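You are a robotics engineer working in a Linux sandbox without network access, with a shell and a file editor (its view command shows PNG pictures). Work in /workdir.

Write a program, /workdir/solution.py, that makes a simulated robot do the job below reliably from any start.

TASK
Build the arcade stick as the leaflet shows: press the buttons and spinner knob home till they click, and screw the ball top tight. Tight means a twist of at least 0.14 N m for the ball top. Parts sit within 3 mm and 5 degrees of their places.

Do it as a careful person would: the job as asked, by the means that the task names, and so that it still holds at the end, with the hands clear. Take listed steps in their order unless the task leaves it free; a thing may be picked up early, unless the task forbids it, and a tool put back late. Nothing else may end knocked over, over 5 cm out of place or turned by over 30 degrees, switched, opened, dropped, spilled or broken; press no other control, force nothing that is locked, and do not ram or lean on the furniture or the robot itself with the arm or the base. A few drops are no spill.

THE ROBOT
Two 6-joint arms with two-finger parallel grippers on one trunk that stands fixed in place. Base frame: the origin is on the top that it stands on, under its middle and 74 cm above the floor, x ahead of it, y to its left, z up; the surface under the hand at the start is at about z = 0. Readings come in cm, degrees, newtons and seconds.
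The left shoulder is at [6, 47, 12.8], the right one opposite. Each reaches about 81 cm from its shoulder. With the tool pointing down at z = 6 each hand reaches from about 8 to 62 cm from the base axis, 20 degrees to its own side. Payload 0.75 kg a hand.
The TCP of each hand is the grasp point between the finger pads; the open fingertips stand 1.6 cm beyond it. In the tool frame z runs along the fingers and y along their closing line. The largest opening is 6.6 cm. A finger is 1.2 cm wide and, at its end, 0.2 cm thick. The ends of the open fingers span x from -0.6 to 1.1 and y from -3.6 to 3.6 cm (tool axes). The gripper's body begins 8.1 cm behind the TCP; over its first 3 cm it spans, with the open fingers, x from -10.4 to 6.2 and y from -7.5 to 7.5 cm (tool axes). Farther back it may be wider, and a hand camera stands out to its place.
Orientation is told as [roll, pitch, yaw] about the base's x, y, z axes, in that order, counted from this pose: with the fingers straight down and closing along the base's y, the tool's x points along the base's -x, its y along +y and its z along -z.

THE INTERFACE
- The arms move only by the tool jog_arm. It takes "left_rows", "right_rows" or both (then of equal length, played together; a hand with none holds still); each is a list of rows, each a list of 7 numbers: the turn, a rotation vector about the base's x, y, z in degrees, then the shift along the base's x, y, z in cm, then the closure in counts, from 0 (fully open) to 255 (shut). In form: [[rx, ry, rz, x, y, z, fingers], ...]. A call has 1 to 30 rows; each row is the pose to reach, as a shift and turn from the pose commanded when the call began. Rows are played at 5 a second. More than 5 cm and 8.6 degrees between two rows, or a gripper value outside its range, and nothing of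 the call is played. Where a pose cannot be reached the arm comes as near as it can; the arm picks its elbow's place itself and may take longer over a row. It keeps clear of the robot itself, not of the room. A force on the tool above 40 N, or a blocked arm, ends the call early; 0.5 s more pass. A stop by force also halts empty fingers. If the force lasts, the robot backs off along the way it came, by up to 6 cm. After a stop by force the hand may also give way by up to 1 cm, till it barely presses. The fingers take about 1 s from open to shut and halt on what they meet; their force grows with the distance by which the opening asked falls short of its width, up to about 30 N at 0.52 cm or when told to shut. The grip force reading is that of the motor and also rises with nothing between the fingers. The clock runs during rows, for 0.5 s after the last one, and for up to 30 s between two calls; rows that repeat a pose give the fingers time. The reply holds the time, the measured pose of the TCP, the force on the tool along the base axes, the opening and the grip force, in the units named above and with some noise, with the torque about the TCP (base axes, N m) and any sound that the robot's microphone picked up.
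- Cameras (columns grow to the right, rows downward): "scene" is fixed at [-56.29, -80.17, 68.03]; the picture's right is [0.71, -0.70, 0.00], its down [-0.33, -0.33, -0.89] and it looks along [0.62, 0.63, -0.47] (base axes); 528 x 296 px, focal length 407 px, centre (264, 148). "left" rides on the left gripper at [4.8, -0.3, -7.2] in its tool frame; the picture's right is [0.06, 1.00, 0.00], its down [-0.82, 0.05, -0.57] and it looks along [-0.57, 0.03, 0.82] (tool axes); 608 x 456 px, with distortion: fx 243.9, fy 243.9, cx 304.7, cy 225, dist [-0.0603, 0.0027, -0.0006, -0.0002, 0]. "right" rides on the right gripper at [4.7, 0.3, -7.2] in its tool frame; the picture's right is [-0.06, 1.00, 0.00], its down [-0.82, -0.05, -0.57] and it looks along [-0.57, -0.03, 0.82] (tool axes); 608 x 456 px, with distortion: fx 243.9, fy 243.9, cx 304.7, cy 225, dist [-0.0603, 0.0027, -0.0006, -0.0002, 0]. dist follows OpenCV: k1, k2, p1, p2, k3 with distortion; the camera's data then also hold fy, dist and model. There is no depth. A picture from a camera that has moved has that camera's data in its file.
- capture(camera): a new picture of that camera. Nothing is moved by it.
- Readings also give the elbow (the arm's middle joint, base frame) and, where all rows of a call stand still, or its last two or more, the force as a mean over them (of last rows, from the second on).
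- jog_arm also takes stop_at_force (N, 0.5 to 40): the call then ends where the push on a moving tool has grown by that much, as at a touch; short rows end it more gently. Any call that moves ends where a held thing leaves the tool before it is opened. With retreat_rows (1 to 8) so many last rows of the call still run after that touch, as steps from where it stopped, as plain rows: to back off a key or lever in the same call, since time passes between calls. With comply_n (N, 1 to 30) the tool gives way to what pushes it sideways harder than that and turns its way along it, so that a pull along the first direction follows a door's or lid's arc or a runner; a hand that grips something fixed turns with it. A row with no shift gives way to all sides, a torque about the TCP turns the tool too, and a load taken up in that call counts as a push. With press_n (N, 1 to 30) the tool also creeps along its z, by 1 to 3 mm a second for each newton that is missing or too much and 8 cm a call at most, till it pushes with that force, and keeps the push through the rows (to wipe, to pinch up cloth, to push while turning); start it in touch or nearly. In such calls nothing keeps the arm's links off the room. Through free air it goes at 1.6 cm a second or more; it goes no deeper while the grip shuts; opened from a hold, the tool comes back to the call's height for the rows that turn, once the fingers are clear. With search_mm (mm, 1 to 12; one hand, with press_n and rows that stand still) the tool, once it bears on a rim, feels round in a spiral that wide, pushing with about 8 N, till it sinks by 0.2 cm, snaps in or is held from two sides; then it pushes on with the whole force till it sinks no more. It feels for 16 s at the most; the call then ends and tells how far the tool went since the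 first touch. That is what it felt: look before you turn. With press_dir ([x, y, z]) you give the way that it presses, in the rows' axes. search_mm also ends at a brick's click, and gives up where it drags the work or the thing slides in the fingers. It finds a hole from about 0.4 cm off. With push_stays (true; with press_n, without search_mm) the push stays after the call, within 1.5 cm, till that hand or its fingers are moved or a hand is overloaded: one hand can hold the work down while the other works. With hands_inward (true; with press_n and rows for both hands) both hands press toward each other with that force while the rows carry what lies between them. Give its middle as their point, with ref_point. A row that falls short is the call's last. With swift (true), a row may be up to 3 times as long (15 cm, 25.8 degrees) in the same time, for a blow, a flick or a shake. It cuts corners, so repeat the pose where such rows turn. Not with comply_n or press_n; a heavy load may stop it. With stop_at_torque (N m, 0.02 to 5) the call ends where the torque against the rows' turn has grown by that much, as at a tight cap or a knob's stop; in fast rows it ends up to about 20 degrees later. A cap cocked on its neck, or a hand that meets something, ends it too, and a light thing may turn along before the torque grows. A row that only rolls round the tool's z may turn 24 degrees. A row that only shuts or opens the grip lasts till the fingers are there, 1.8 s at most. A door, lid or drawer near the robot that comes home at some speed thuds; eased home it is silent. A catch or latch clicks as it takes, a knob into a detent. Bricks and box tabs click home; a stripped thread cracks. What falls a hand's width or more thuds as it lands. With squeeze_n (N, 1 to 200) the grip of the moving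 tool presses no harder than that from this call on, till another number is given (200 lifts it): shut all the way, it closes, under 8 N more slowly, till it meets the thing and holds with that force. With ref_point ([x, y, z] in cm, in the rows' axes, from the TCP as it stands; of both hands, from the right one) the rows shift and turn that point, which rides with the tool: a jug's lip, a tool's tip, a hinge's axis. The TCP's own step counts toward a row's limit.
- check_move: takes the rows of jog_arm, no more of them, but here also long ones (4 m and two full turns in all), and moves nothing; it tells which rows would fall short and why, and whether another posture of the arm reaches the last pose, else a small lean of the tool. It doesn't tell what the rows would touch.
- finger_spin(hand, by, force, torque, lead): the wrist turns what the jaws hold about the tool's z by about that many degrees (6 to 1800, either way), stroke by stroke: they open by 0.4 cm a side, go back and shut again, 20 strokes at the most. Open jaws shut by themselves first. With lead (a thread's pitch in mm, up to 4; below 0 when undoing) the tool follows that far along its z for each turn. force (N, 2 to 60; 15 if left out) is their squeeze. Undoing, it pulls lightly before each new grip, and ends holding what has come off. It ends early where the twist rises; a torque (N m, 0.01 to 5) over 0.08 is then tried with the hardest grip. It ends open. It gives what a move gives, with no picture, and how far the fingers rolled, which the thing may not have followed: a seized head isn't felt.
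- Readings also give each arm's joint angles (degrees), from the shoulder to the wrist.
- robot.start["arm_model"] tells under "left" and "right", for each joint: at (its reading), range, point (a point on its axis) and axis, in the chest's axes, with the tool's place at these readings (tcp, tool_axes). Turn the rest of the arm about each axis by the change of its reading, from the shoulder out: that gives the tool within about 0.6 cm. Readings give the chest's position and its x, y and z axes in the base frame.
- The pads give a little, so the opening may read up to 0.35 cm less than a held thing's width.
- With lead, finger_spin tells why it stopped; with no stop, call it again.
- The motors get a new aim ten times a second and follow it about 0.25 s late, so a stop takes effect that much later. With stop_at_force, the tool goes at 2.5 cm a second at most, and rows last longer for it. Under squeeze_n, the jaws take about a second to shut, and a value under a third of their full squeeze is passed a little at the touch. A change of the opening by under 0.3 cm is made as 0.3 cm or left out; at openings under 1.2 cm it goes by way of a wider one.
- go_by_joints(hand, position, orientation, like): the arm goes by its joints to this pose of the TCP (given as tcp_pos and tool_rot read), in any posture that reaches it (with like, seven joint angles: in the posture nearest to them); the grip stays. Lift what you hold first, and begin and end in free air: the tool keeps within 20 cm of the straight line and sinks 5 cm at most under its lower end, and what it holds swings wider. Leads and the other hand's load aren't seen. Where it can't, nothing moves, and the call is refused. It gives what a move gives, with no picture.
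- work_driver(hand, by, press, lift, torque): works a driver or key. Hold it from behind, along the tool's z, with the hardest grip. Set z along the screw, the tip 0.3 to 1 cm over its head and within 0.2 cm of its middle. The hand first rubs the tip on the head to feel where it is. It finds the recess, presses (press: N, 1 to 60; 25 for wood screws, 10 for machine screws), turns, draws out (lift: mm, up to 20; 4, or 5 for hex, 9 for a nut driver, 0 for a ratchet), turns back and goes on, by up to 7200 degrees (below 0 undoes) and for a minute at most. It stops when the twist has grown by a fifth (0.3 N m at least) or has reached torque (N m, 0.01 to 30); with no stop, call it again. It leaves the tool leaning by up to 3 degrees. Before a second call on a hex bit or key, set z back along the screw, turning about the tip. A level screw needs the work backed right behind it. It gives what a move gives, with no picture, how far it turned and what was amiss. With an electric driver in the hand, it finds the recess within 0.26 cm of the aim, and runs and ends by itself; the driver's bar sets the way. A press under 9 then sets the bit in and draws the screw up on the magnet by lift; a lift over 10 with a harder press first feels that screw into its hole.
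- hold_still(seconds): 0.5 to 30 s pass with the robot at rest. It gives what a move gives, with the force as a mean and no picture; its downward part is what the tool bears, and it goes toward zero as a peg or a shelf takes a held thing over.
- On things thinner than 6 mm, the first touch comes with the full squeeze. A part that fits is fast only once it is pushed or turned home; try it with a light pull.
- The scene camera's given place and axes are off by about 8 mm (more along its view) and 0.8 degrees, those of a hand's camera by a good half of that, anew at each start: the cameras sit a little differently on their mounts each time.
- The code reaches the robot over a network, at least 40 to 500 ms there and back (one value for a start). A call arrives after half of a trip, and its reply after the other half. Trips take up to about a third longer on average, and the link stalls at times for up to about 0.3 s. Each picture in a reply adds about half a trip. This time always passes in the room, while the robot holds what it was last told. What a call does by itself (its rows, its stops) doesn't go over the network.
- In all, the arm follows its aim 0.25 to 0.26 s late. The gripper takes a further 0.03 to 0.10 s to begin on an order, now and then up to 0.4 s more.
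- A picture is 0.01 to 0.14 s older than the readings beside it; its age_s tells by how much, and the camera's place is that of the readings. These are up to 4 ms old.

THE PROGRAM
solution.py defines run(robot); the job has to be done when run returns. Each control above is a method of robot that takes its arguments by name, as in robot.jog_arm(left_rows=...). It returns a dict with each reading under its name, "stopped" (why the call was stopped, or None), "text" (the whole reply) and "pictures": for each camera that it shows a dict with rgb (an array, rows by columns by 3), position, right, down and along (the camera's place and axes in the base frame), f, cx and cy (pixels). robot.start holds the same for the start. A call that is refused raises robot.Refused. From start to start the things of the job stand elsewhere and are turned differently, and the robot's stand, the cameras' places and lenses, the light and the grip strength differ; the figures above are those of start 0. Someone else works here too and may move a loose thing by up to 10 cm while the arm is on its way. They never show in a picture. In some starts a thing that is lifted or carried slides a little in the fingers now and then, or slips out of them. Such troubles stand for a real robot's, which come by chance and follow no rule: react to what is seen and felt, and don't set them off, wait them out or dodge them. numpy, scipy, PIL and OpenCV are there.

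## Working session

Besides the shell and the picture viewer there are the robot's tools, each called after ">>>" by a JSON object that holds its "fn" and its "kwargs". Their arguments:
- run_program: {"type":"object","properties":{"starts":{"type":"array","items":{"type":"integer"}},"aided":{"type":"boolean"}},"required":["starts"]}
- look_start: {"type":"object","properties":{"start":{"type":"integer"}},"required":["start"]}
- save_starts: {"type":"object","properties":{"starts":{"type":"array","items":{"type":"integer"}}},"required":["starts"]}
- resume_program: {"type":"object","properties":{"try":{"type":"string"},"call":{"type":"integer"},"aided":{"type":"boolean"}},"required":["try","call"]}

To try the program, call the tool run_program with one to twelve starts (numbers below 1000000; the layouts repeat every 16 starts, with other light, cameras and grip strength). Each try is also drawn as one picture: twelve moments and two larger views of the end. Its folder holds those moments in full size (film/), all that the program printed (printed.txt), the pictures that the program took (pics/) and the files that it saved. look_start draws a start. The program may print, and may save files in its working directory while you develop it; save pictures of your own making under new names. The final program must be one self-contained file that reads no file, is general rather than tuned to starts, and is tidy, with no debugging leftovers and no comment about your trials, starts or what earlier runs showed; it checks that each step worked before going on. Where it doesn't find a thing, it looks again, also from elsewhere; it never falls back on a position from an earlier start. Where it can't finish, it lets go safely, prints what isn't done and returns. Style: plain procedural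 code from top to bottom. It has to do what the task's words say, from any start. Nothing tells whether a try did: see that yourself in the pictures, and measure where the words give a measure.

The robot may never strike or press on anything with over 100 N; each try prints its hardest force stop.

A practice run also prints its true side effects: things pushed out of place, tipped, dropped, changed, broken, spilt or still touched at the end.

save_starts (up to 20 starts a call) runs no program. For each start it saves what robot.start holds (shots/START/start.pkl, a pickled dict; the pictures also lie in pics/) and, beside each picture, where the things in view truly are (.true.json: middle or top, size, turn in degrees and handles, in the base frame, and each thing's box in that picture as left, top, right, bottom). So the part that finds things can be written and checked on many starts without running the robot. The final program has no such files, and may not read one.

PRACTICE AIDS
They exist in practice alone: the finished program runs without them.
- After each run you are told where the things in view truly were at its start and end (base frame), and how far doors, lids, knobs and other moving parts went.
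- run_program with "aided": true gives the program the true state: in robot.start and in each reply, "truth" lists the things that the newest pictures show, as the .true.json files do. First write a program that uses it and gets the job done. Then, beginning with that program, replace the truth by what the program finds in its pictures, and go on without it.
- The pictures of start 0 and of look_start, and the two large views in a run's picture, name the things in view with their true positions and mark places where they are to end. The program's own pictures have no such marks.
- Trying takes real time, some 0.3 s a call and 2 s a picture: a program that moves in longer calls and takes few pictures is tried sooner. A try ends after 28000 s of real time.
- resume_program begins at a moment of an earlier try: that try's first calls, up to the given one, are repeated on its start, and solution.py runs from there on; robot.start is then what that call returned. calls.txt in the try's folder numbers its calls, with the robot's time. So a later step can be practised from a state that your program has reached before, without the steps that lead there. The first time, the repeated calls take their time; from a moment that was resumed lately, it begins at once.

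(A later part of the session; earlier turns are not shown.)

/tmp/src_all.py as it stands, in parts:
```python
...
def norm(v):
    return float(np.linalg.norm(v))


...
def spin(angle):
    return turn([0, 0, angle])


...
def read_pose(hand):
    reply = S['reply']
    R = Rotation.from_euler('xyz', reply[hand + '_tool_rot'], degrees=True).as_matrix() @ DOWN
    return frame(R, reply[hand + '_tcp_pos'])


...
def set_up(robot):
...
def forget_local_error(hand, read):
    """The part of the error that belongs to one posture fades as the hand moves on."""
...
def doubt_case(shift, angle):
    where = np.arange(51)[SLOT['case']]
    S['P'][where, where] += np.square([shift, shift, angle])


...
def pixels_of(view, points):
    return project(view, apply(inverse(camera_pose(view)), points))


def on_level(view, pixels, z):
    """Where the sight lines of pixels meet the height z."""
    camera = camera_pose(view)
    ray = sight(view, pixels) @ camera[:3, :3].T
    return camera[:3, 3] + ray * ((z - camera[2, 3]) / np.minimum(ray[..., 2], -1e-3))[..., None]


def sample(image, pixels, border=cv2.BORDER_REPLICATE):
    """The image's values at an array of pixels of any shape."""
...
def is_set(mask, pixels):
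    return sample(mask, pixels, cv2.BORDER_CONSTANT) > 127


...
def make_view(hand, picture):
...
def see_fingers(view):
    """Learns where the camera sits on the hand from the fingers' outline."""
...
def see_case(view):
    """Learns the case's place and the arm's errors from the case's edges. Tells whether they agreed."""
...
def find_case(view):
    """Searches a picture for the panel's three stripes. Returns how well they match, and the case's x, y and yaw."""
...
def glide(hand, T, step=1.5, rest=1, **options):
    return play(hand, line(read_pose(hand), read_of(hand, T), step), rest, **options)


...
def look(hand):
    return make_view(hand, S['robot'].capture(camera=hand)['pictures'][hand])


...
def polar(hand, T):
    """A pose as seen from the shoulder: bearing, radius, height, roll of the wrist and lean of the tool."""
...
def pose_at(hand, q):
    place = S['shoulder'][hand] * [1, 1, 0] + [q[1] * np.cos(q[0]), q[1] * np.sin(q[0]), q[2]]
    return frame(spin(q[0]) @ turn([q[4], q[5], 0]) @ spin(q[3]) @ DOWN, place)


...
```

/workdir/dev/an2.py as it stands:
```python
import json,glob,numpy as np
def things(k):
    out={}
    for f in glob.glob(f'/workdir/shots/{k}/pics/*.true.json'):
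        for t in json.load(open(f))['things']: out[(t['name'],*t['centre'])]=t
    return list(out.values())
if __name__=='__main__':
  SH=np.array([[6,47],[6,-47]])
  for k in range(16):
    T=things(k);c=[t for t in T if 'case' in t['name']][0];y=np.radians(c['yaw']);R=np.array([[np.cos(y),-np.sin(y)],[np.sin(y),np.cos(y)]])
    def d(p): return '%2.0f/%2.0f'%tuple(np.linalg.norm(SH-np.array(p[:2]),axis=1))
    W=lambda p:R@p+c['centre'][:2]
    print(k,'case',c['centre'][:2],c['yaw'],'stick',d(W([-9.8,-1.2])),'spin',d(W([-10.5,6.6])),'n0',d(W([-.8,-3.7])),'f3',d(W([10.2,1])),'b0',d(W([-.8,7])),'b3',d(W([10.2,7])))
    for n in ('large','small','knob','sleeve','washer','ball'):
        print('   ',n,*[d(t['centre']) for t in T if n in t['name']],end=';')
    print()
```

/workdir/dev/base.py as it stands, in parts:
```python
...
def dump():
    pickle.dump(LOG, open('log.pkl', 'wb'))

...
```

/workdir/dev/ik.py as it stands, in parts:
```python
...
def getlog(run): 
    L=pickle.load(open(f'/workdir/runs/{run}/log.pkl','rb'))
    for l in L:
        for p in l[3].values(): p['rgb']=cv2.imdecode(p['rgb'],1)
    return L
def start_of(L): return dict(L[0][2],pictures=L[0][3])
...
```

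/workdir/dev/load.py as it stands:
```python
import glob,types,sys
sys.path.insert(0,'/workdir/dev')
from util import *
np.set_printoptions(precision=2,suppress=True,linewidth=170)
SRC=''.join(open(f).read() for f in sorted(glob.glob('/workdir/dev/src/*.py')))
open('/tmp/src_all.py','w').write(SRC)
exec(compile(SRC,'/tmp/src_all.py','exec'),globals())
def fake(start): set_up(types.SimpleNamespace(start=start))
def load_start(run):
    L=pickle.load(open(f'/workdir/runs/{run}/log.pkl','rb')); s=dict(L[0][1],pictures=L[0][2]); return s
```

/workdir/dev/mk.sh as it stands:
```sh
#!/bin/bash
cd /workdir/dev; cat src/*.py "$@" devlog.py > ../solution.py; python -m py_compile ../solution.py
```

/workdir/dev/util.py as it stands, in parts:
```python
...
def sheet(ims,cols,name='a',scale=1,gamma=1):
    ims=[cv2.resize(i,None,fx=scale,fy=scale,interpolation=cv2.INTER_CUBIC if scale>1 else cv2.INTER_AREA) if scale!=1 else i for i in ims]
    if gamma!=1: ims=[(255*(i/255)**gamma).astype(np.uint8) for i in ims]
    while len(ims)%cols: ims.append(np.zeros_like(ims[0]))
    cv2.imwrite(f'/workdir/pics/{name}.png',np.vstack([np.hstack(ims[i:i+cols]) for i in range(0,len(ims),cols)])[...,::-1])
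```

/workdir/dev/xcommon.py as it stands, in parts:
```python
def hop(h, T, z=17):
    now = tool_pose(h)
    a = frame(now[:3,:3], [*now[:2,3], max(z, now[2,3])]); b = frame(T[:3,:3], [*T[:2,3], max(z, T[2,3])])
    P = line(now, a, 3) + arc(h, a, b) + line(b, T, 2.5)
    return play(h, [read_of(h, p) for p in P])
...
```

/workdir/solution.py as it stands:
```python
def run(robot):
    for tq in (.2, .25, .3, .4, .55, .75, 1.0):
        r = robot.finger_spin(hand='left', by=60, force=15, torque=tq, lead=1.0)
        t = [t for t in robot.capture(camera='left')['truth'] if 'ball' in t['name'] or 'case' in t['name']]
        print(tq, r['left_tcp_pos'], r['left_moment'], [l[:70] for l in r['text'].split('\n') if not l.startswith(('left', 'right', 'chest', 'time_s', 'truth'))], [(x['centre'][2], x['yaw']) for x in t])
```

>>> {"fn": "resume_program", "kwargs": {"try": "runs/011_start0", "call": 222, "aided": true}}

```text
start 0: the program ran to its end; ended at 560 s after 14 calls; force stops 0; side effects: none; picture: runs/012_start0/film.png
truly, at the start (base frame, cm): arcade stick case middle [29.8, 2.0, 4.6], turned -90.0 degrees; shaft sleeve middle [27.0, 23.0, 1.3], turned 143.0 degrees; dust washer middle [36.9, 33.2, 2.1], turned -113.0 degrees; large arcade button middle [35.9, -19.2, 1.2], turned -164.0 degrees; large arcade button middle [12.8, -3.4, 1.2], turned 25.0 degrees; large arcade button middle [52.4, -26.3, 1.2], turned 15.0 degrees; large arcade button middle [25.9, -18.9, 1.2], turned 171.0 degrees; large arcade button middle [4.1, -30.6, 1.2], turned -28.0 degrees; large arcade button middle [43.6, 7.7, 1.2], turned 101.0 degrees; large arcade button middle [23.1, -32.0, 1.2], turned 27.0 degrees; large arcade button middle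 [38.1, -33.2, 1.2], turned 86.0 degrees; small arcade button middle [10.9, 29.5, 1.2], turned -159.0 degrees; small arcade button middle [26.7, 35.3, 1.2], turned -54.0 degrees; small arcade button middle [47.1, 31.3, 1.2], turned -7.0 degrees; small arcade button middle [12.0, 11.3, 1.2], turned -17.0 degrees; spinner knob middle [51.2, 43.3, 0.9], turned 29.0 degrees
truly, at the end (base frame, cm): arcade stick case middle [29.7, 2.1, 4.6], turned -90.0 degrees; shaft sleeve middle [28.5, 11.8, 6.9], turned 132.0 degrees; dust washer middle [28.5, 11.8, 5.7], turned -146.0 degrees; large arcade button middle [35.9, -19.2, 1.2], turned -164.0 degrees; large arcade button middle [12.8, -3.4, 1.2], turned 25.0 degrees; large arcade button middle [52.4, -26.3, 1.2], turned 15.0 degrees; large arcade button middle [27.5, -0.7, 5.2], turned -178.0 degrees; large arcade button middle [4.1, -30.6, 1.2], turned -28.0 degrees; large arcade button middle [23.1, -32.0, 1.2], turned 27.0 degrees; large arcade button middle [38.1, -33.2, 1.2], turned 86.0 degrees; small arcade button middle [36.7, 2.9, 5.2], turned -136.0 degrees; small arcade button middle [26.7, 35.3, 1.2], turned -54.0 degrees; small arcade button middle [47.1, 31.3, 1.2], turned -7.0 degrees; small arcade button middle [12.0, 11.3, 1.2], turned -17.0 degrees; spinner knob middle [36.3, 12.5, 6.8], turned -17.0 degrees; ball top middle [28.5, 11.9, 9.9], turned 60.0 degrees
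0.2 [28.4, 11.83, 9.48] [-0.07, 0.01, 0.0] ['fingers rolled: 0.0', 'strokes: 2', 'stopped: the twist at the wrist rose to the torque asked for'] [(4.6, -90.0)]
0.25 [28.42, 11.82, 9.5] [-0.06, -0.03, 0.0] ['fingers rolled: 0.0', 'strokes: 2', 'stopped: the twist at the wrist rose to the torque asked for'] [(4.6, -90.0)]
0.3 [28.47, 11.8, 9.49] [-0.05, 0.0, 0.02] ['fingers rolled: 24.0', 'strokes: 2', 'stopped: the twist at the wrist rose to the torque asked for'] [(4.6, -90.0)]
0.4 [28.64, 11.79, 9.41] [-0.02, -0.01, 0.01] ['fingers rolled: 60.0', 'strokes: 2'] [(4.6, -90.0)]
0.55 [28.3, 11.85, 9.06] [0.06, -0.01, -0.01] ['fingers rolled: 60.0', 'strokes: 2'] [(4.6, -90.0)]
0.75 [28.26, 11.72, 8.97] [-0.02, -0.07, -0.03] ['fingers rolled: 60.0', 'strokes: 2'] [(4.6, -90.0)]
1.0 [28.48, 11.98, 8.89] [-0.04, -0.02, 0.02] ['fingers rolled: 60.0', 'strokes: 2'] [(4.6, -90.0)]
```

```bash
cd /workdir/dev; python - <<'E'
from an2 import *
import pickle
for k in range(16):
    T=things(k);s=pickle.load(open(f'/workdir/shots/{k}/start.pkl','rb'))
    print(k,[(t['name'][:8],t['centre'],t['size'],t['yaw'],t['tilt']) for t in T if not any(n in t['name'] for n in ('button','knob','sleeve','washer','ball','case'))],s['left_tcp_pos'],s['right_tcp_pos'])
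E
ls /workdir/pics
```

```text
0 [] [32.22, 14.41, 25.65] [33.23, -11.64, 23.39]
1 [('peg boar', [44.3, 22.3, 1.2], [19.0, 5.4, 2.4], -92.0, 0)] [39.67, 47.12, 29.93] [32.87, -33.34, 30.35]
2 [] [28.62, 3.11, 23.35] [28.21, -21.3, 32.06]
3 [] [32.81, 12.91, 23.43] [31.86, -15.08, 23.44]
4 [] [28.65, 3.1, 23.35] [36.92, -29.7, 23.57]
5 [] [33.69, 10.15, 23.42] [30.78, -17.33, 23.55]
6 [] [39.64, 46.97, 25.19] [40.45, -43.13, 25.67]
7 [] [26.86, 23.0, 33.08] [28.84, -0.28, 23.35]
8 [] [33.09, 12.1, 23.41] [30.27, -18.08, 25.64]
9 [] [27.82, 7.54, 27.89] [31.12, -16.61, 26.6]
10 [] [32.75, 12.97, 23.56] [31.27, -16.33, 26.79]
11 [('leaflet', [55.9, 6.3, 13.3], [42.0, 19.3, 26.5], -82.0, 0), ('peg boar', [31.5, 28.7, 1.2], [19.0, 5.4, 2.4], -85.0, 0)] [28.14, 6.43, 27.64] [36.31, -30.21, 27.69]
12 [] [37.07, 27.22, 23.69] [34.5, -7.12, 23.49]
13 [] [33.74, 10.34, 25.91] [28.2, -21.25, 29.88]
14 [] [29.01, 30.18, 30.25] [39.58, -46.94, 20.37]
15 [] [32.91, 12.55, 23.46] [33.16, -11.9, 23.44]
a.png
b.png
hands0.png
hands1.png
hands2.png
hands3.png
scenes0.png
scenes1.png
```

```bash
cd /workdir/dev; cat > x9.py <<'E'
def run(robot):
    set_up(robot)
    for h in HANDS:
        q = polar(h, read_pose(h)); q[2] = max(q[2], 28); q[1] = min(q[1], 36); glide(h, pose_at(h, q), 3); hop(h, pose_at(h, [0, 30, 29, 0, 0, 0]), 28)
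    for h, s in (('left', 1), ('right', -1)):
        for az, r, z, roll, tilt in ((20, 33, 29, 0, 10), (-15, 42, 29, 0, 10), (-40, 30, 29, 0, 55), (-45, 46, 29, 0, 15), (-60, 44, 29, 70, 0), (-65, 44, 29, -70, 0), (-90, 36, 27, 0, 0), (-45, 20, 27, 0, 0)):
            hop(h, pose_at(h, [s * az * DEG, r, z, s * roll * DEG, 0, -tilt * DEG]), 27); look(h)
        hop(h, pose_at(h, [0, 30, 29, 0, 0, 0]), 28)
    robot.capture(camera='scene')
E
./mk.sh xcommon.py x9.py
```

```text
(no output)
```

>>> {"fn": "run_program", "kwargs": {"starts": [17,19,20,23,25,26,29,30], "aided": true}}

```text
start 17: the program ran to its end; ended at 76 s after 39 calls; force stops 0; side effects: none; picture: runs/013_start17/film.png
truly, at the start (base frame, cm): arcade stick case middle [34.8, -8.0, 4.6], turned -90.0 degrees; dust washer middle [44.3, 22.3, 2.1], turned -92.0 degrees; large arcade button middle [37.6, -31.6, 1.2], turned 102.0 degrees; large arcade button middle [31.6, -30.5, 1.2], turned 148.0 degrees; large arcade button middle [29.9, -37.5, 1.2], turned -128.0 degrees; large arcade button middle [26.9, -44.2, 1.2], turned -157.0 degrees; large arcade button middle [12.9, -23.3, 1.2], turned -71.0 degrees; large arcade button middle [44.4, -40.2, 1.2], turned 169.0 degrees; large arcade button middle [58.7, -35.5, 1.2], turned 127.0 degrees; large arcade button middle [33.9, -44.7, 1.2], turned -174.0 degrees; small arcade button middle [18.1, -5.4, 1.2], turned -173.0 degrees; small arcade button middle [48.5, 3.4, 1.2], turned -158.0 degrees; small arcade button middle [28.8, 28.7, 1.2], turned 127.0 degrees; small arcade button middle [15.4, 2.6, 1.2], turned -80.0 degrees; ball top middle [29.7, 16.4, 1.6], turned -4.0 degrees; peg board middle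 [44.3, 22.3, 1.2], turned -92.0 degrees
truly, at the end (base frame, cm): arcade stick case middle [34.8, -8.0, 4.6], turned -90.0 degrees; shaft sleeve middle [22.5, 37.8, 1.3], turned -54.0 degrees; dust washer middle [44.3, 22.3, 2.1], turned -92.0 degrees; large arcade button middle [37.6, -31.6, 1.2], turned 102.0 degrees; large arcade button middle [31.6, -30.5, 1.2], turned 148.0 degrees; large arcade button middle [29.9, -37.5, 1.2], turned -128.0 degrees; large arcade button middle [26.9, -44.2, 1.2], turned -157.0 degrees; large arcade button middle [12.9, -23.3, 1.2], turned -71.0 degrees; large arcade button middle [44.4, -40.2, 1.2], turned 169.0 degrees; large arcade button middle [58.7, -35.5, 1.2], turned 127.0 degrees; large arcade button middle [33.9, -44.7, 1.2], turned -174.0 degrees; small arcade button middle [18.1, -5.4, 1.2], turned -173.0 degrees; small arcade button middle [48.5, 3.4, 1.2], turned -158.0 degrees; small arcade button middle [28.8, 28.7, 1.2], turned 127.0 degrees; small arcade button middle [15.4, 2.6, 1.2], turned -80.0 degrees; spinner knob middle [13.4, 29.4, 0.9], turned 21.0 degrees

start 19: the program ran to its end; ended at 70 s after 39 calls; force stops 0; side effects: none; picture: runs/013_start19/film.png
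truly, at the start (base frame, cm): arcade stick case middle [19.8, 7.0, 4.6], turned -90.0 degrees; dust washer middle [28.9, 35.5, 2.1], turned -96.0 degrees; large arcade button middle [7.8, -29.5, 1.2], turned 14.0 degrees; large arcade button middle [34.7, -24.7, 1.2], turned -149.0 degrees; large arcade button middle [29.6, -32.7, 1.2], turned -56.0 degrees; large arcade button middle [13.5, -21.7, 1.2], turned 144.0 degrees; large arcade button middle [22.2, -32.7, 1.2], turned -138.0 degrees; large arcade button middle [17.3, -15.2, 1.2], turned -24.0 degrees; large arcade button middle [32.7, -14.6, 1.2], turned 58.0 degrees; large arcade button middle [5.0, -8.5, 1.2], turned -5.0 degrees; small arcade button middle [-5.7, 25.7, 1.2], turned 120.0 degrees; small arcade button middle [21.1, 34.8, 1.2], turned 11.0 degrees; small arcade button middle [42.8, 38.4, 1.2], turned 43.0 degrees; small arcade button middle [21.9, 47.7, 1.2], turned -9.0 degrees; spinner knob middle [5.3, 21.1, 0.9], turned 179.0 degrees; ball top middle [11.3, 31.6, 1.6], turned 38.0 degrees
truly, at the end (base frame, cm): arcade stick case middle [19.8, 7.0, 4.6], turned -90.0 degrees; shaft sleeve middle [-0.2, 28.3, 1.3], turned -97.0 degrees; dust washer middle [28.9, 35.5, 2.1], turned -96.0 degrees; large arcade button middle [7.8, -29.5, 1.2], turned 14.0 degrees; large arcade button middle [34.7, -24.7, 1.2], turned -149.0 degrees; large arcade button middle [29.6, -32.7, 1.2], turned -56.0 degrees; large arcade button middle [13.5, -21.7, 1.2], turned 144.0 degrees; large arcade button middle [22.2, -32.7, 1.2], turned -138.0 degrees; large arcade button middle [17.3, -15.2, 1.2], turned -24.0 degrees; large arcade button middle [32.7, -14.6, 1.2], turned 58.0 degrees; large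 arcade button middle [5.0, -8.5, 1.2], turned -5.0 degrees; small arcade button middle [-5.7, 25.7, 1.2], turned 120.0 degrees; small arcade button middle [21.1, 34.8, 1.2], turned 11.0 degrees; small arcade button middle [42.8, 38.4, 1.2], turned 43.0 degrees; small arcade button middle [21.9, 47.7, 1.2], turned -9.0 degrees; spinner knob middle [5.3, 21.1, 0.9], turned 179.0 degrees

start 20: the program ran to its end; ended at 70 s after 39 calls; force stops 0; side effects: none; picture: runs/013_start20/film.png
truly, at the start (base frame, cm): arcade stick case middle [35.7, -13.3, 4.6], turned -91.0 degrees; shaft sleeve middle [37.5, 6.6, 1.3], turned -177.0 degrees; dust washer middle [43.2, 15.3, 2.1], turned -92.0 degrees; large arcade button middle [20.1, -41.7, 1.2], turned -161.0 degrees; large arcade button middle [32.3, -42.3, 1.2], turned 78.0 degrees; large arcade button middle [20.5, -30.8, 1.2], turned 26.0 degrees; large arcade button middle [21.3, -20.9, 1.2], turned -110.0 degrees; large arcade button middle [35.1, -49.8, 1.2], turned 29.0 degrees; large arcade button middle [20.6, -54.1, 1.2], turned -85.0 degrees; large arcade button middle [36.6, -35.9, 1.2], turned 106.0 degrees; large arcade button middle [52.5, -37.1, 1.2], turned -162.0 degrees; small arcade button middle [8.8, 4.1, 1.2], turned -164.0 degrees; small arcade button middle [16.3, 0.4, 1.2], turned -137.0 degrees; spinner knob middle [27.6, 34.8, 0.9], turned 162.0 degrees; ball top middle [25.5, 22.2, 1.6], turned -17.0 degrees; peg board middle [43.2, 15.3, 1.2], turned -92.0 degrees
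truly, at the end (base frame, cm): arcade stick case middle [35.7, -13.3, 4.6], turned -91.0 degrees; shaft sleeve middle [37.5, 6.6, 1.3], turned -177.0 degrees; dust washer middle [43.2, 15.3, 2.1], turned -92.0 degrees; large arcade button middle [20.1, -41.7, 1.2], turned -161.0 degrees; large arcade button middle [32.3, -42.3, 1.2], turned 78.0 degrees; large arcade button middle [20.5, -30.8, 1.2], turned 26.0 degrees; large arcade button middle [35.1, -49.8, 1.2], turned 29.0 degrees; large arcade button middle [20.6, -54.1, 1.2], turned -85.0 degrees; large arcade button middle [36.6, -35.9, 1.2], turned 106.0 degrees; large arcade button middle [52.5, -37.1, 1.2], turned -162.0 degrees; small arcade button middle [36.2, 15.3, 1.2], turned -16.0 degrees; small arcade button middle [39.9, 28.4, 1.2], turned -70.0 degrees; small arcade button middle [8.8, 4.1, 1.2], turned -164.0 degrees; small arcade button middle [16.3, 0.4, 1.2], turned -137.0 degrees; spinner knob middle [27.6, 34.8, 0.9], turned 162.0 degrees; ball top middle [25.5, 22.2, 1.6], turned -17.0 degrees

start 23: the program ran to its end; ended at 83 s after 39 calls; force stops 0; side effects: none; picture: runs/013_start23/film.png
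truly, at the start (base frame, cm): arcade stick case middle [27.5, 9.7, 4.6], turned -90.0 degrees; shaft sleeve middle [34.3, 51.0, 1.3], turned 131.0 degrees; dust washer middle [40.4, 38.7, 2.1], turned -114.0 degrees; large arcade button middle [9.9, 13.5, 1.2], turned 107.0 degrees; large arcade button middle [12.4, -25.9, 1.2], turned -170.0 degrees; large arcade button middle [13.7, -15.5, 1.2], turned 101.0 degrees; large arcade button middle [33.3, -17.3, 1.2], turned -38.0 degrees; large arcade button middle [42.8, 22.8, 1.2], turned 73.0 degrees; large arcade button middle [19.0, -22.7, 1.2], turned 20.0 degrees; large arcade button middle [34.1, -27.8, 1.2], turned -130.0 degrees; large arcade button middle [16.4, -33.0, 1.2], turned 54.0 degrees; small arcade button middle [23.8, 43.2, 1.2], turned -71.0 degrees; small arcade button middle [27.5, 36.4, 1.2], turned 128.0 degrees; small arcade button middle [30.4, 47.5, 1.2], turned 178.0 degrees; small arcade button middle [43.4, 13.0, 1.2], turned 7.0 degrees; spinner knob middle [19.6, 30.1, 0.9], turned -128.0 degrees
truly, at the end (base frame, cm): arcade stick case middle [27.5, 9.7, 4.6], turned -90.0 degrees; shaft sleeve middle [34.3, 51.0, 1.3], turned 131.0 degrees; dust washer middle [40.4, 38.7, 2.1], turned -114.0 degrees; large arcade button middle [9.9, 13.5, 1.2], turned 107.0 degrees; large arcade button middle [12.4, -25.9, 1.2], turned -170.0 degrees; large arcade button middle [13.7, -15.5, 1.2], turned 101.0 degrees; large arcade button middle [33.3, -17.3, 1.2], turned -38.0 degrees; large arcade button middle [42.8, 22.8, 1.2], turned 73.0 degrees; large arcade button middle [19.0, -22.7, 1.2], turned 20.0 degrees; large arcade button middle [34.1, -27.8, 1.2], turned -130.0 degrees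; large arcade button middle [16.4, -33.0, 1.2], turned 54.0 degrees; small arcade button middle [23.8, 43.2, 1.2], turned -71.0 degrees; small arcade button middle [27.5, 36.4, 1.2], turned 128.0 degrees; small arcade button middle [30.4, 47.5, 1.2], turned 178.0 degrees; small arcade button middle [43.4, 13.0, 1.2], turned 7.0 degrees; spinner knob middle [19.6, 30.1, 0.9], turned -128.0 degrees

start 25: the program ran to its end; ended at 88 s after 39 calls; force stops 0; side effects: none; picture: runs/013_start25/film.png
truly, at the start (base frame, cm): arcade stick case middle [28.1, 3.1, 4.6], turned -165.0 degrees; shaft sleeve middle [35.7, 44.7, 1.3], turned -100.0 degrees; dust washer middle [43.1, 30.3, 2.1], turned -107.0 degrees; large arcade button middle [52.2, -37.7, 1.2], turned 106.0 degrees; large arcade button middle [25.9, -15.0, 1.2], turned 53.0 degrees; large arcade button middle [13.0, -26.2, 1.2], turned -33.0 degrees; large arcade button middle [33.0, -23.1, 1.2], turned -11.0 degrees; large arcade button middle [51.6, -19.5, 1.2], turned 100.0 degrees; large arcade button middle [47.7, -26.6, 1.2], turned -8.0 degrees; large arcade button middle [17.0, -36.9, 1.2], turned 58.0 degrees; large arcade button middle [27.3, -27.8, 1.2], turned -61.0 degrees; small arcade button middle [24.2, 36.6, 1.2], turned 132.0 degrees; small arcade button middle [21.1, 20.5, 1.2], turned 20.0 degrees; small arcade button middle [21.7, 28.8, 1.2], turned 149.0 degrees; small arcade button middle [33.6, 20.5, 1.2], turned -81.0 degrees; spinner knob middle [17.3, 38.9, 0.9], turned -143.0 degrees
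truly, at the end (base frame, cm): arcade stick case middle [28.1, 3.1, 4.6], turned -165.0 degrees; shaft sleeve middle [35.7, 44.7, 1.3], turned -100.0 degrees; dust washer middle [43.1, 30.3, 2.1], turned -107.0 degrees; large arcade button middle [52.2, -37.7, 1.2], turned 106.0 degrees; large arcade button middle [25.9, -15.0, 1.2], turned 53.0 degrees; large arcade button middle [13.0, -26.2, 1.2], turned -33.0 degrees; large arcade button middle [33.0, -23.1, 1.2], turned -11.0 degrees; large arcade button middle [51.6, -19.5, 1.2], turned 100.0 degrees; large arcade button middle [47.7, -26.6, 1.2], turned -8.0 degrees; large arcade button middle [17.0, -36.9, 1.2], turned 58.0 degrees; large arcade button middle [27.3, -27.8, 1.2], turned -61.0 degrees; small arcade button middle [24.2, 36.6, 1.2], turned 132.0 degrees; small arcade button middle [21.1, 20.5, 1.2], turned 20.0 degrees; small arcade button middle [21.7, 28.8, 1.2], turned 149.0 degrees; small arcade button middle [33.6, 20.5, 1.2], turned -81.0 degrees; spinner knob middle [17.3, 38.9, 0.9], turned -143.0 degrees

start 26: the program ran to its end; ended at 80 s after 39 calls; force stops 0; side effects: none; picture: runs/013_start26/film.png
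truly, at the start (base frame, cm): arcade stick case middle [23.7, 1.2, 4.6], turned 108.0 degrees; shaft sleeve middle [43.2, 26.0, 1.3], turned -133.0 degrees; dust washer middle [42.6, 41.7, 2.1], turned -97.0 degrees; large arcade button middle [21.8, -38.7, 1.2], turned -68.0 degrees; large arcade button middle [27.9, -24.2, 1.2], turned 1.0 degrees; large arcade button middle [54.7, -30.9, 1.2], turned 38.0 degrees; large arcade button middle [46.2, -20.8, 1.2], turned 68.0 degrees; large arcade button middle [45.0, 11.3, 1.2], turned 168.0 degrees; large arcade button middle [43.3, -5.8, 1.2], turned 159.0 degrees; large arcade button middle [35.6, -23.9, 1.2], turned -158.0 degrees; large arcade button middle [17.2, -22.9, 1.2], turned -71.0 degrees; small arcade button middle [31.8, 28.9, 1.2], turned 70.0 degrees; small arcade button middle [18.0, 30.1, 1.2], turned 69.0 degrees; small arcade button middle [46.0, 21.1, 1.2], turned 156.0 degrees; spinner knob middle [26.7, 51.0, 0.9], turned 132.0 degrees; ball top middle [32.5, 33.1, 1.7], turned -23.0 degrees
truly, at the end (base frame, cm): arcade stick case middle [23.7, 1.2, 4.6], turned 108.0 degrees; shaft sleeve middle [43.2, 26.0, 1.3], turned -133.0 degrees; dust washer middle [42.6, 41.7, 2.1], turned -97.0 degrees; large arcade button middle [21.8, -38.7, 1.2], turned -68.0 degrees; large arcade button middle [27.9, -24.2, 1.2], turned 1.0 degrees; large arcade button middle [54.7, -30.9, 1.2], turned 38.0 degrees; large arcade button middle [46.2, -20.8, 1.2], turned 68.0 degrees; large arcade button middle [45.0, 11.3, 1.2], turned 168.0 degrees; large arcade button middle [43.3, -5.8, 1.2], turned 159.0 degrees; large arcade button middle [35.6, -23.9, 1.2], turned -158.0 degrees; small arcade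 button middle [31.8, 28.9, 1.2], turned 70.0 degrees; small arcade button middle [18.0, 30.1, 1.2], turned 69.0 degrees; small arcade button middle [57.8, 33.3, 1.2], turned -3.0 degrees; small arcade button middle [46.0, 21.1, 1.2], turned 156.0 degrees; spinner knob middle [26.7, 51.0, 0.9], turned 132.0 degrees; ball top middle [32.5, 33.1, 1.7], turned -23.0 degrees

start 29: the program ran to its end; ended at 90 s after 39 calls; force stops 0; side effects: none; picture: runs/013_start29/film.png
truly, at the start (base frame, cm): arcade stick case middle [26.1, -6.0, 4.6], turned -4.0 degrees; shaft sleeve middle [21.9, 26.0, 1.3], turned -50.0 degrees; dust washer middle [41.9, 32.1, 2.1], turned -106.0 degrees; large arcade button middle [41.4, -46.8, 1.2], turned 9.0 degrees; large arcade button middle [23.1, -31.7, 1.2], turned -156.0 degrees; large arcade button middle [50.7, -39.3, 1.2], turned -156.0 degrees; large arcade button middle [28.7, -21.8, 1.2], turned 94.0 degrees; large arcade button middle [39.9, -22.6, 1.2], turned 90.0 degrees; large arcade button middle [32.0, -46.6, 1.2], turned 91.0 degrees; large arcade button middle [49.9, -20.8, 1.2], turned 129.0 degrees; large arcade button middle [30.3, -28.9, 1.2], turned -52.0 degrees; small arcade button middle [23.4, 38.7, 1.2], turned -88.0 degrees; small arcade button middle [34.8, 13.0, 1.2], turned 176.0 degrees; small arcade button middle [41.7, 17.2, 1.2], turned -56.0 degrees; small arcade button middle [48.3, 5.2, 1.2], turned 168.0 degrees; spinner knob middle [37.1, 46.0, 0.9], turned -101.0 degrees
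truly, at the end (base frame, cm): arcade stick case middle [26.1, -6.0, 4.6], turned -4.0 degrees; shaft sleeve middle [21.9, 26.0, 1.3], turned -50.0 degrees; dust washer middle [41.9, 32.1, 2.1], turned -106.0 degrees; large arcade button middle [41.4, -46.8, 1.2], turned 9.0 degrees; large arcade button middle [23.1, -31.7, 1.2], turned -156.0 degrees; large arcade button middle [50.7, -39.3, 1.2], turned -156.0 degrees; large arcade button middle [28.7, -21.8, 1.2], turned 94.0 degrees; large arcade button middle [39.9, -22.6, 1.2], turned 90.0 degrees; large arcade button middle [32.0, -46.6, 1.2], turned 91.0 degrees; large arcade button middle [49.9, -20.8, 1.2], turned 129.0 degrees; large arcade button middle [30.3, -28.9, 1.2], turned -52.0 degrees; small arcade button middle [23.4, 38.7, 1.2], turned -88.0 degrees; small arcade button middle [34.8, 13.0, 1.2], turned 176.0 degrees; small arcade button middle [41.7, 17.2, 1.2], turned -56.0 degrees; small arcade button middle [48.3, 5.2, 1.2], turned 168.0 degrees; spinner knob middle [37.1, 46.0, 0.9], turned -101.0 degrees

start 30: the program ran to its end; ended at 69 s after 39 calls; force stops 0; side effects: none; picture: runs/013_start30/film.png
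truly, at the start (base frame, cm): arcade stick case middle [34.5, 17.2, 4.6], turned -89.0 degrees; shaft sleeve middle [37.8, 59.9, 1.3], turned 151.0 degrees; dust washer middle [37.2, 46.0, 2.1], turned -91.0 degrees; large arcade button middle [38.5, -6.9, 1.2], turned -84.0 degrees; large arcade button middle [41.9, -14.1, 1.2], turned -176.0 degrees; large arcade button middle [12.4, 12.0, 1.2], turned 150.0 degrees; large arcade button middle [33.0, -14.6, 1.2], turned 78.0 degrees; large arcade button middle [16.6, -24.8, 1.2], turned -124.0 degrees; large arcade button middle [47.9, -3.1, 1.2], turned -117.0 degrees; large arcade button middle [14.4, -6.5, 1.2], turned 111.0 degrees; large arcade button middle [8.4, 6.3, 1.2], turned 3.0 degrees; small arcade button middle [17.8, 55.0, 1.2], turned 127.0 degrees; small arcade button middle [44.6, 58.2, 1.2], turned 164.0 degrees; small arcade button middle [46.4, 40.0, 1.2], turned -175.0 degrees; small arcade button middle [53.0, 47.9, 1.2], turned 108.0 degrees; spinner knob middle [19.5, 42.9, 0.9], turned -12.0 degrees
truly, at the end (base frame, cm): arcade stick case middle [34.5, 17.2, 4.6], turned -89.0 degrees; shaft sleeve middle [37.8, 59.9, 1.3], turned 151.0 degrees; dust washer middle [37.2, 46.0, 2.1], turned -91.0 degrees; large arcade button middle [38.5, -6.9, 1.2], turned -84.0 degrees; large arcade button middle [41.9, -14.1, 1.2], turned -176.0 degrees; large arcade button middle [12.4, 12.0, 1.2], turned 150.0 degrees; large arcade button middle [33.0, -14.6, 1.2], turned 78.0 degrees; large arcade button middle [16.6, -24.8, 1.2], turned -124.0 degrees; large arcade button middle [47.9, -3.1, 1.2], turned -117.0 degrees; large arcade button middle [14.4, -6.5, 1.2], turned 111.0 degrees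; large arcade button middle [8.4, 6.3, 1.2], turned 3.0 degrees; small arcade button middle [17.8, 55.0, 1.2], turned 127.0 degrees; small arcade button middle [44.6, 58.2, 1.2], turned 164.0 degrees; small arcade button middle [46.4, 40.0, 1.2], turned -175.0 degrees; small arcade button middle [53.0, 47.9, 1.2], turned 108.0 degrees; spinner knob middle [19.5, 42.9, 0.9], turned -12.0 degrees
```

```bash
cd /workdir/dev; cat > t7.py <<'E'
from ik import *
L=getlog(sys.argv[1])
ims=[l[3][l[1]['camera']]['rgb'] for l in L if l[0]=='capture'][:16]
sheet(ims,4,scale=.8,gamma=.8)
E
python t7.py 013_start26
```

```text
(no output)
```

View /workdir/pics/a.png

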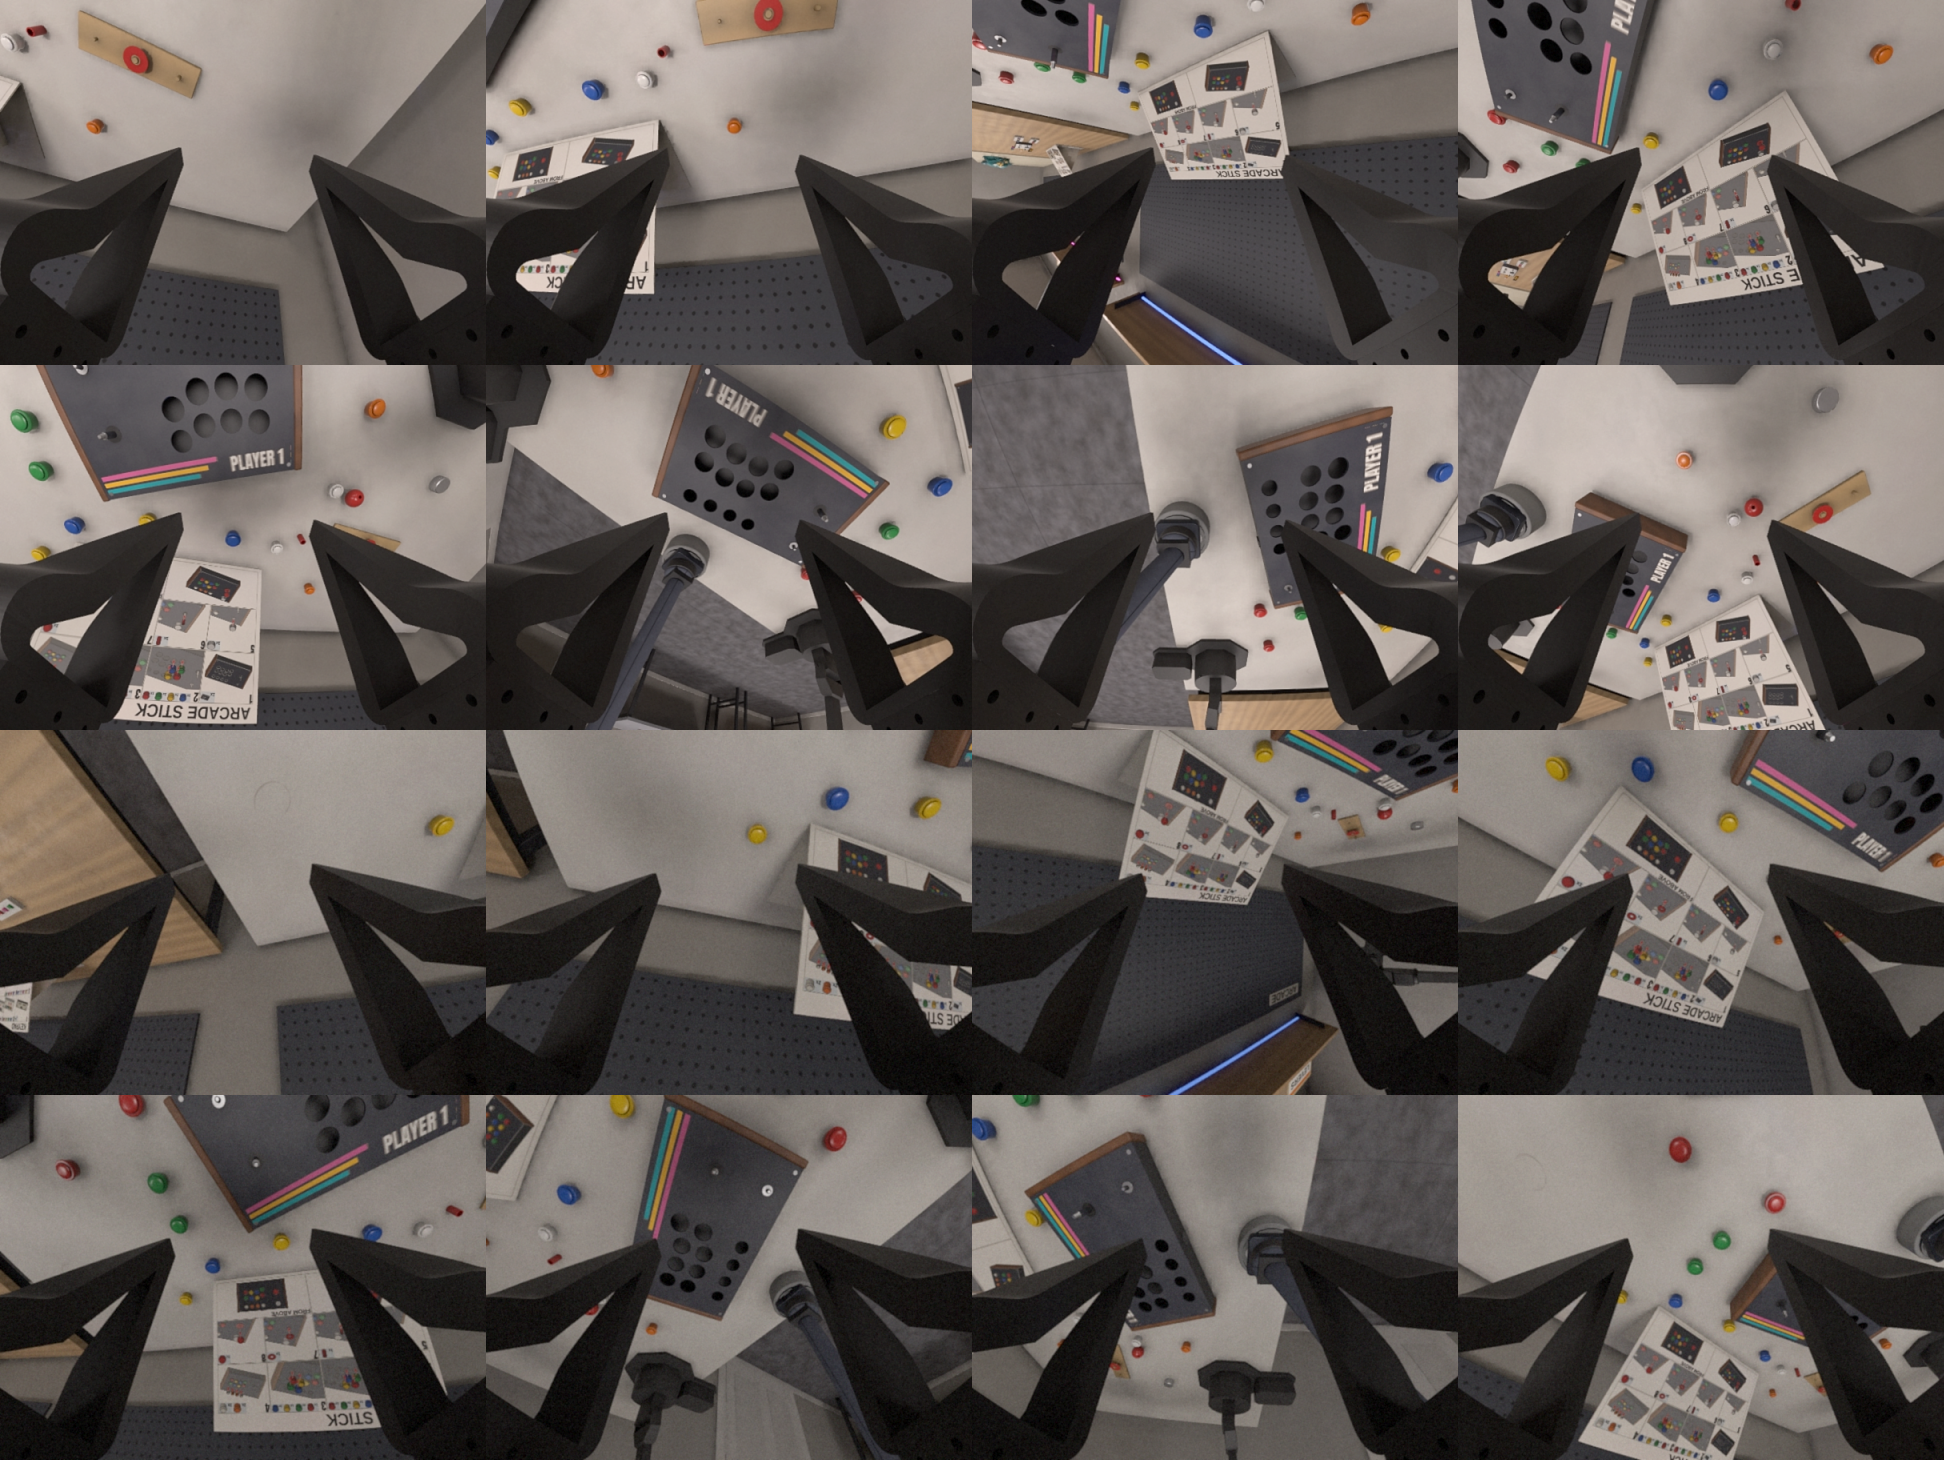

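```bash
cd /workdir/dev; cat >> ik.py <<'E'
def survey(run,verbose=False):
    L=getlog(run);fake(start_of(L));V=[];tr={}
    for n,(name,kw,r,p,st) in enumerate(L):
        for t in r.get('truth') or []: tr[(t['name'],*t['centre'])]=t
        if name=='capture' and kw['camera']!='scene':
            v=make_view(kw['camera'],p[kw['camera']]);V.append(v);v['n']=n
            if len(V)%8==1: v['fingers']=see_fingers(v)
        elif 'left_tcp_pos' in r: S['reply']=r
    best=max((find_case(v)+(i,) for i,v in enumerate(V) if i%8 in(4,5)),key=lambda a:a[0])
    S['x'][48:]=best[1];doubt_case(3,.1);order=[best[2]]+[i for i in range(len(V)) if i!=best[2]]
    ok={}
    for i in order+order:
        if not ok.get(i): forget_local_error(V[i]['hand'],V[i]['read']);ok[i]=see_case(V[i])
    for h in HANDS: S['x'][SLOT[h]][18:]=0
    if verbose: print(run,round(best[0],2),''.join('x' if ok[i] else '.' for i in range(len(V))),[v['fingers'] for v in V if 'fingers' in v],S['x'][48:]*[1,1,1/DEG],[(t['centre'],t['yaw']) for t in tr.values() if 'case' in t['name'] or 'leaf' in t['name']])
    return V,list(tr.values())
E
cat > t8.py <<'E'
from ik import *
from scipy.optimize import minimize
for run in sorted(glob.glob('/workdir/runs/013*')):
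    V,tr=survey(run.split('/')[-1],True);pickle.dump((V,tr,{k:S[k] for k in S if k!='robot'}),open('/tmp/'+run.split('/')[-1]+'.pkl','wb'))
V,tr,s=pickle.load(open('/tmp/013_start26.pkl','rb'));S.update(s)
a,b=on_level(V[2],(np.array([[1268,32],[1140,92]])-[972,0])/.8,0);print(a,b,norm(a-b))
def leaf(p,s=10,m=0):
    u,w=np.meshgrid(np.arange(-21-m,21+m,1/s)+.5/s,np.arange(29.7+m,-m,-1/s)-.5/s)
    X=np.stack([w*np.cos(p[3]),-u,w*np.sin(p[3])],-1)@spin(p[2]).T+[p[0],p[1],0]
    return [(sample(V[i]['image'],pixels_of(V[i],X)),is_set(V[i]['free'],pixels_of(V[i],X))) for i in (2,3,4,10,11,12)]
def cost(p):
    I=leaf(p*[1,1,.05,.05],3);c=0
    for i in range(len(I)):
        for j in range(i):
            m=I[i][1]&I[j][1];c-=np.corrcoef(I[i][0][m].mean(1),I[j][0][m].mean(1))[0,1]
    return c
d=a-b;p=np.r_[(a+b)[:2]/2,(np.arctan2(d[1],d[0])-np.pi/2)/.05,63*DEG/.05];r=minimize(cost,p,method='Powell');p=r.x*[1,1,.05,.05];print(p*[1,1,1/DEG,1/DEG],r.fun/15)
I=leaf(p,15,3);ims=[(im*m[...,None]).astype(np.uint8) for im,m in I]
for im in ims: cv2.rectangle(im,(45,45),(45+630,45+445),(0,255,0))
sheet([ims[k] for k in (0,1,3,5)],2,gamma=.8)
E
python t8.py
```

```text
013_start17 0.88 ..xxxxxx.xxxxxxx [True, True] [ 35.41  -8.43 269.34] [([34.8, -8.0, 4.6], -90.0), ([64.2, -6.5, 13.3], -98.0)]
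013_start19 0.92 ...xxxxx..xxxxxx [True, False] [ 19.8    6.72 269.91] [([19.8, 7.0, 4.6], -90.0)]
013_start20 0.9 ..xxxx.x.xxxxxxx [True, True] [ 35.95 -13.49 269.14] [([35.7, -13.3, 4.6], -91.0), ([60.3, -9.2, 13.3], -82.0)]
013_start23 0.97 ..xxxxxx..xxxxxx [True, True] [ 27.14   9.57 269.95] [([27.5, 9.7, 4.6], -90.0)]
013_start25 0.95 .xxxxxxx..xxxxxx [True, True] [ 28.23   3.18 194.61] [([28.1, 3.1, 4.6], -165.0)]
013_start26 0.95 ..xxxxxx..xxxxxx [True, True] [ 23.26   1.11 107.94] [([23.7, 1.2, 4.6], 108.0)]
013_start29 0.85 ..xxxxxx..xxxxxx [True, False] [ 26.55  -6.11 355.9 ] [([26.1, -6.0, 4.6], -4.0)]
013_start30 0.92 .x.xxxxx..xxxxxx [True, True] [ 35.41  16.47 270.07] [([34.5, 17.2, 4.6], -89.0), ([63.4, 17.0, 13.3], -86.0)]
[53.66 19.29  0.  ] [ 51.5  -21.85   0.  ] 41.19435168584352
[51.52 -1.42 -3.16 59.77] -0.9807376718405135
```

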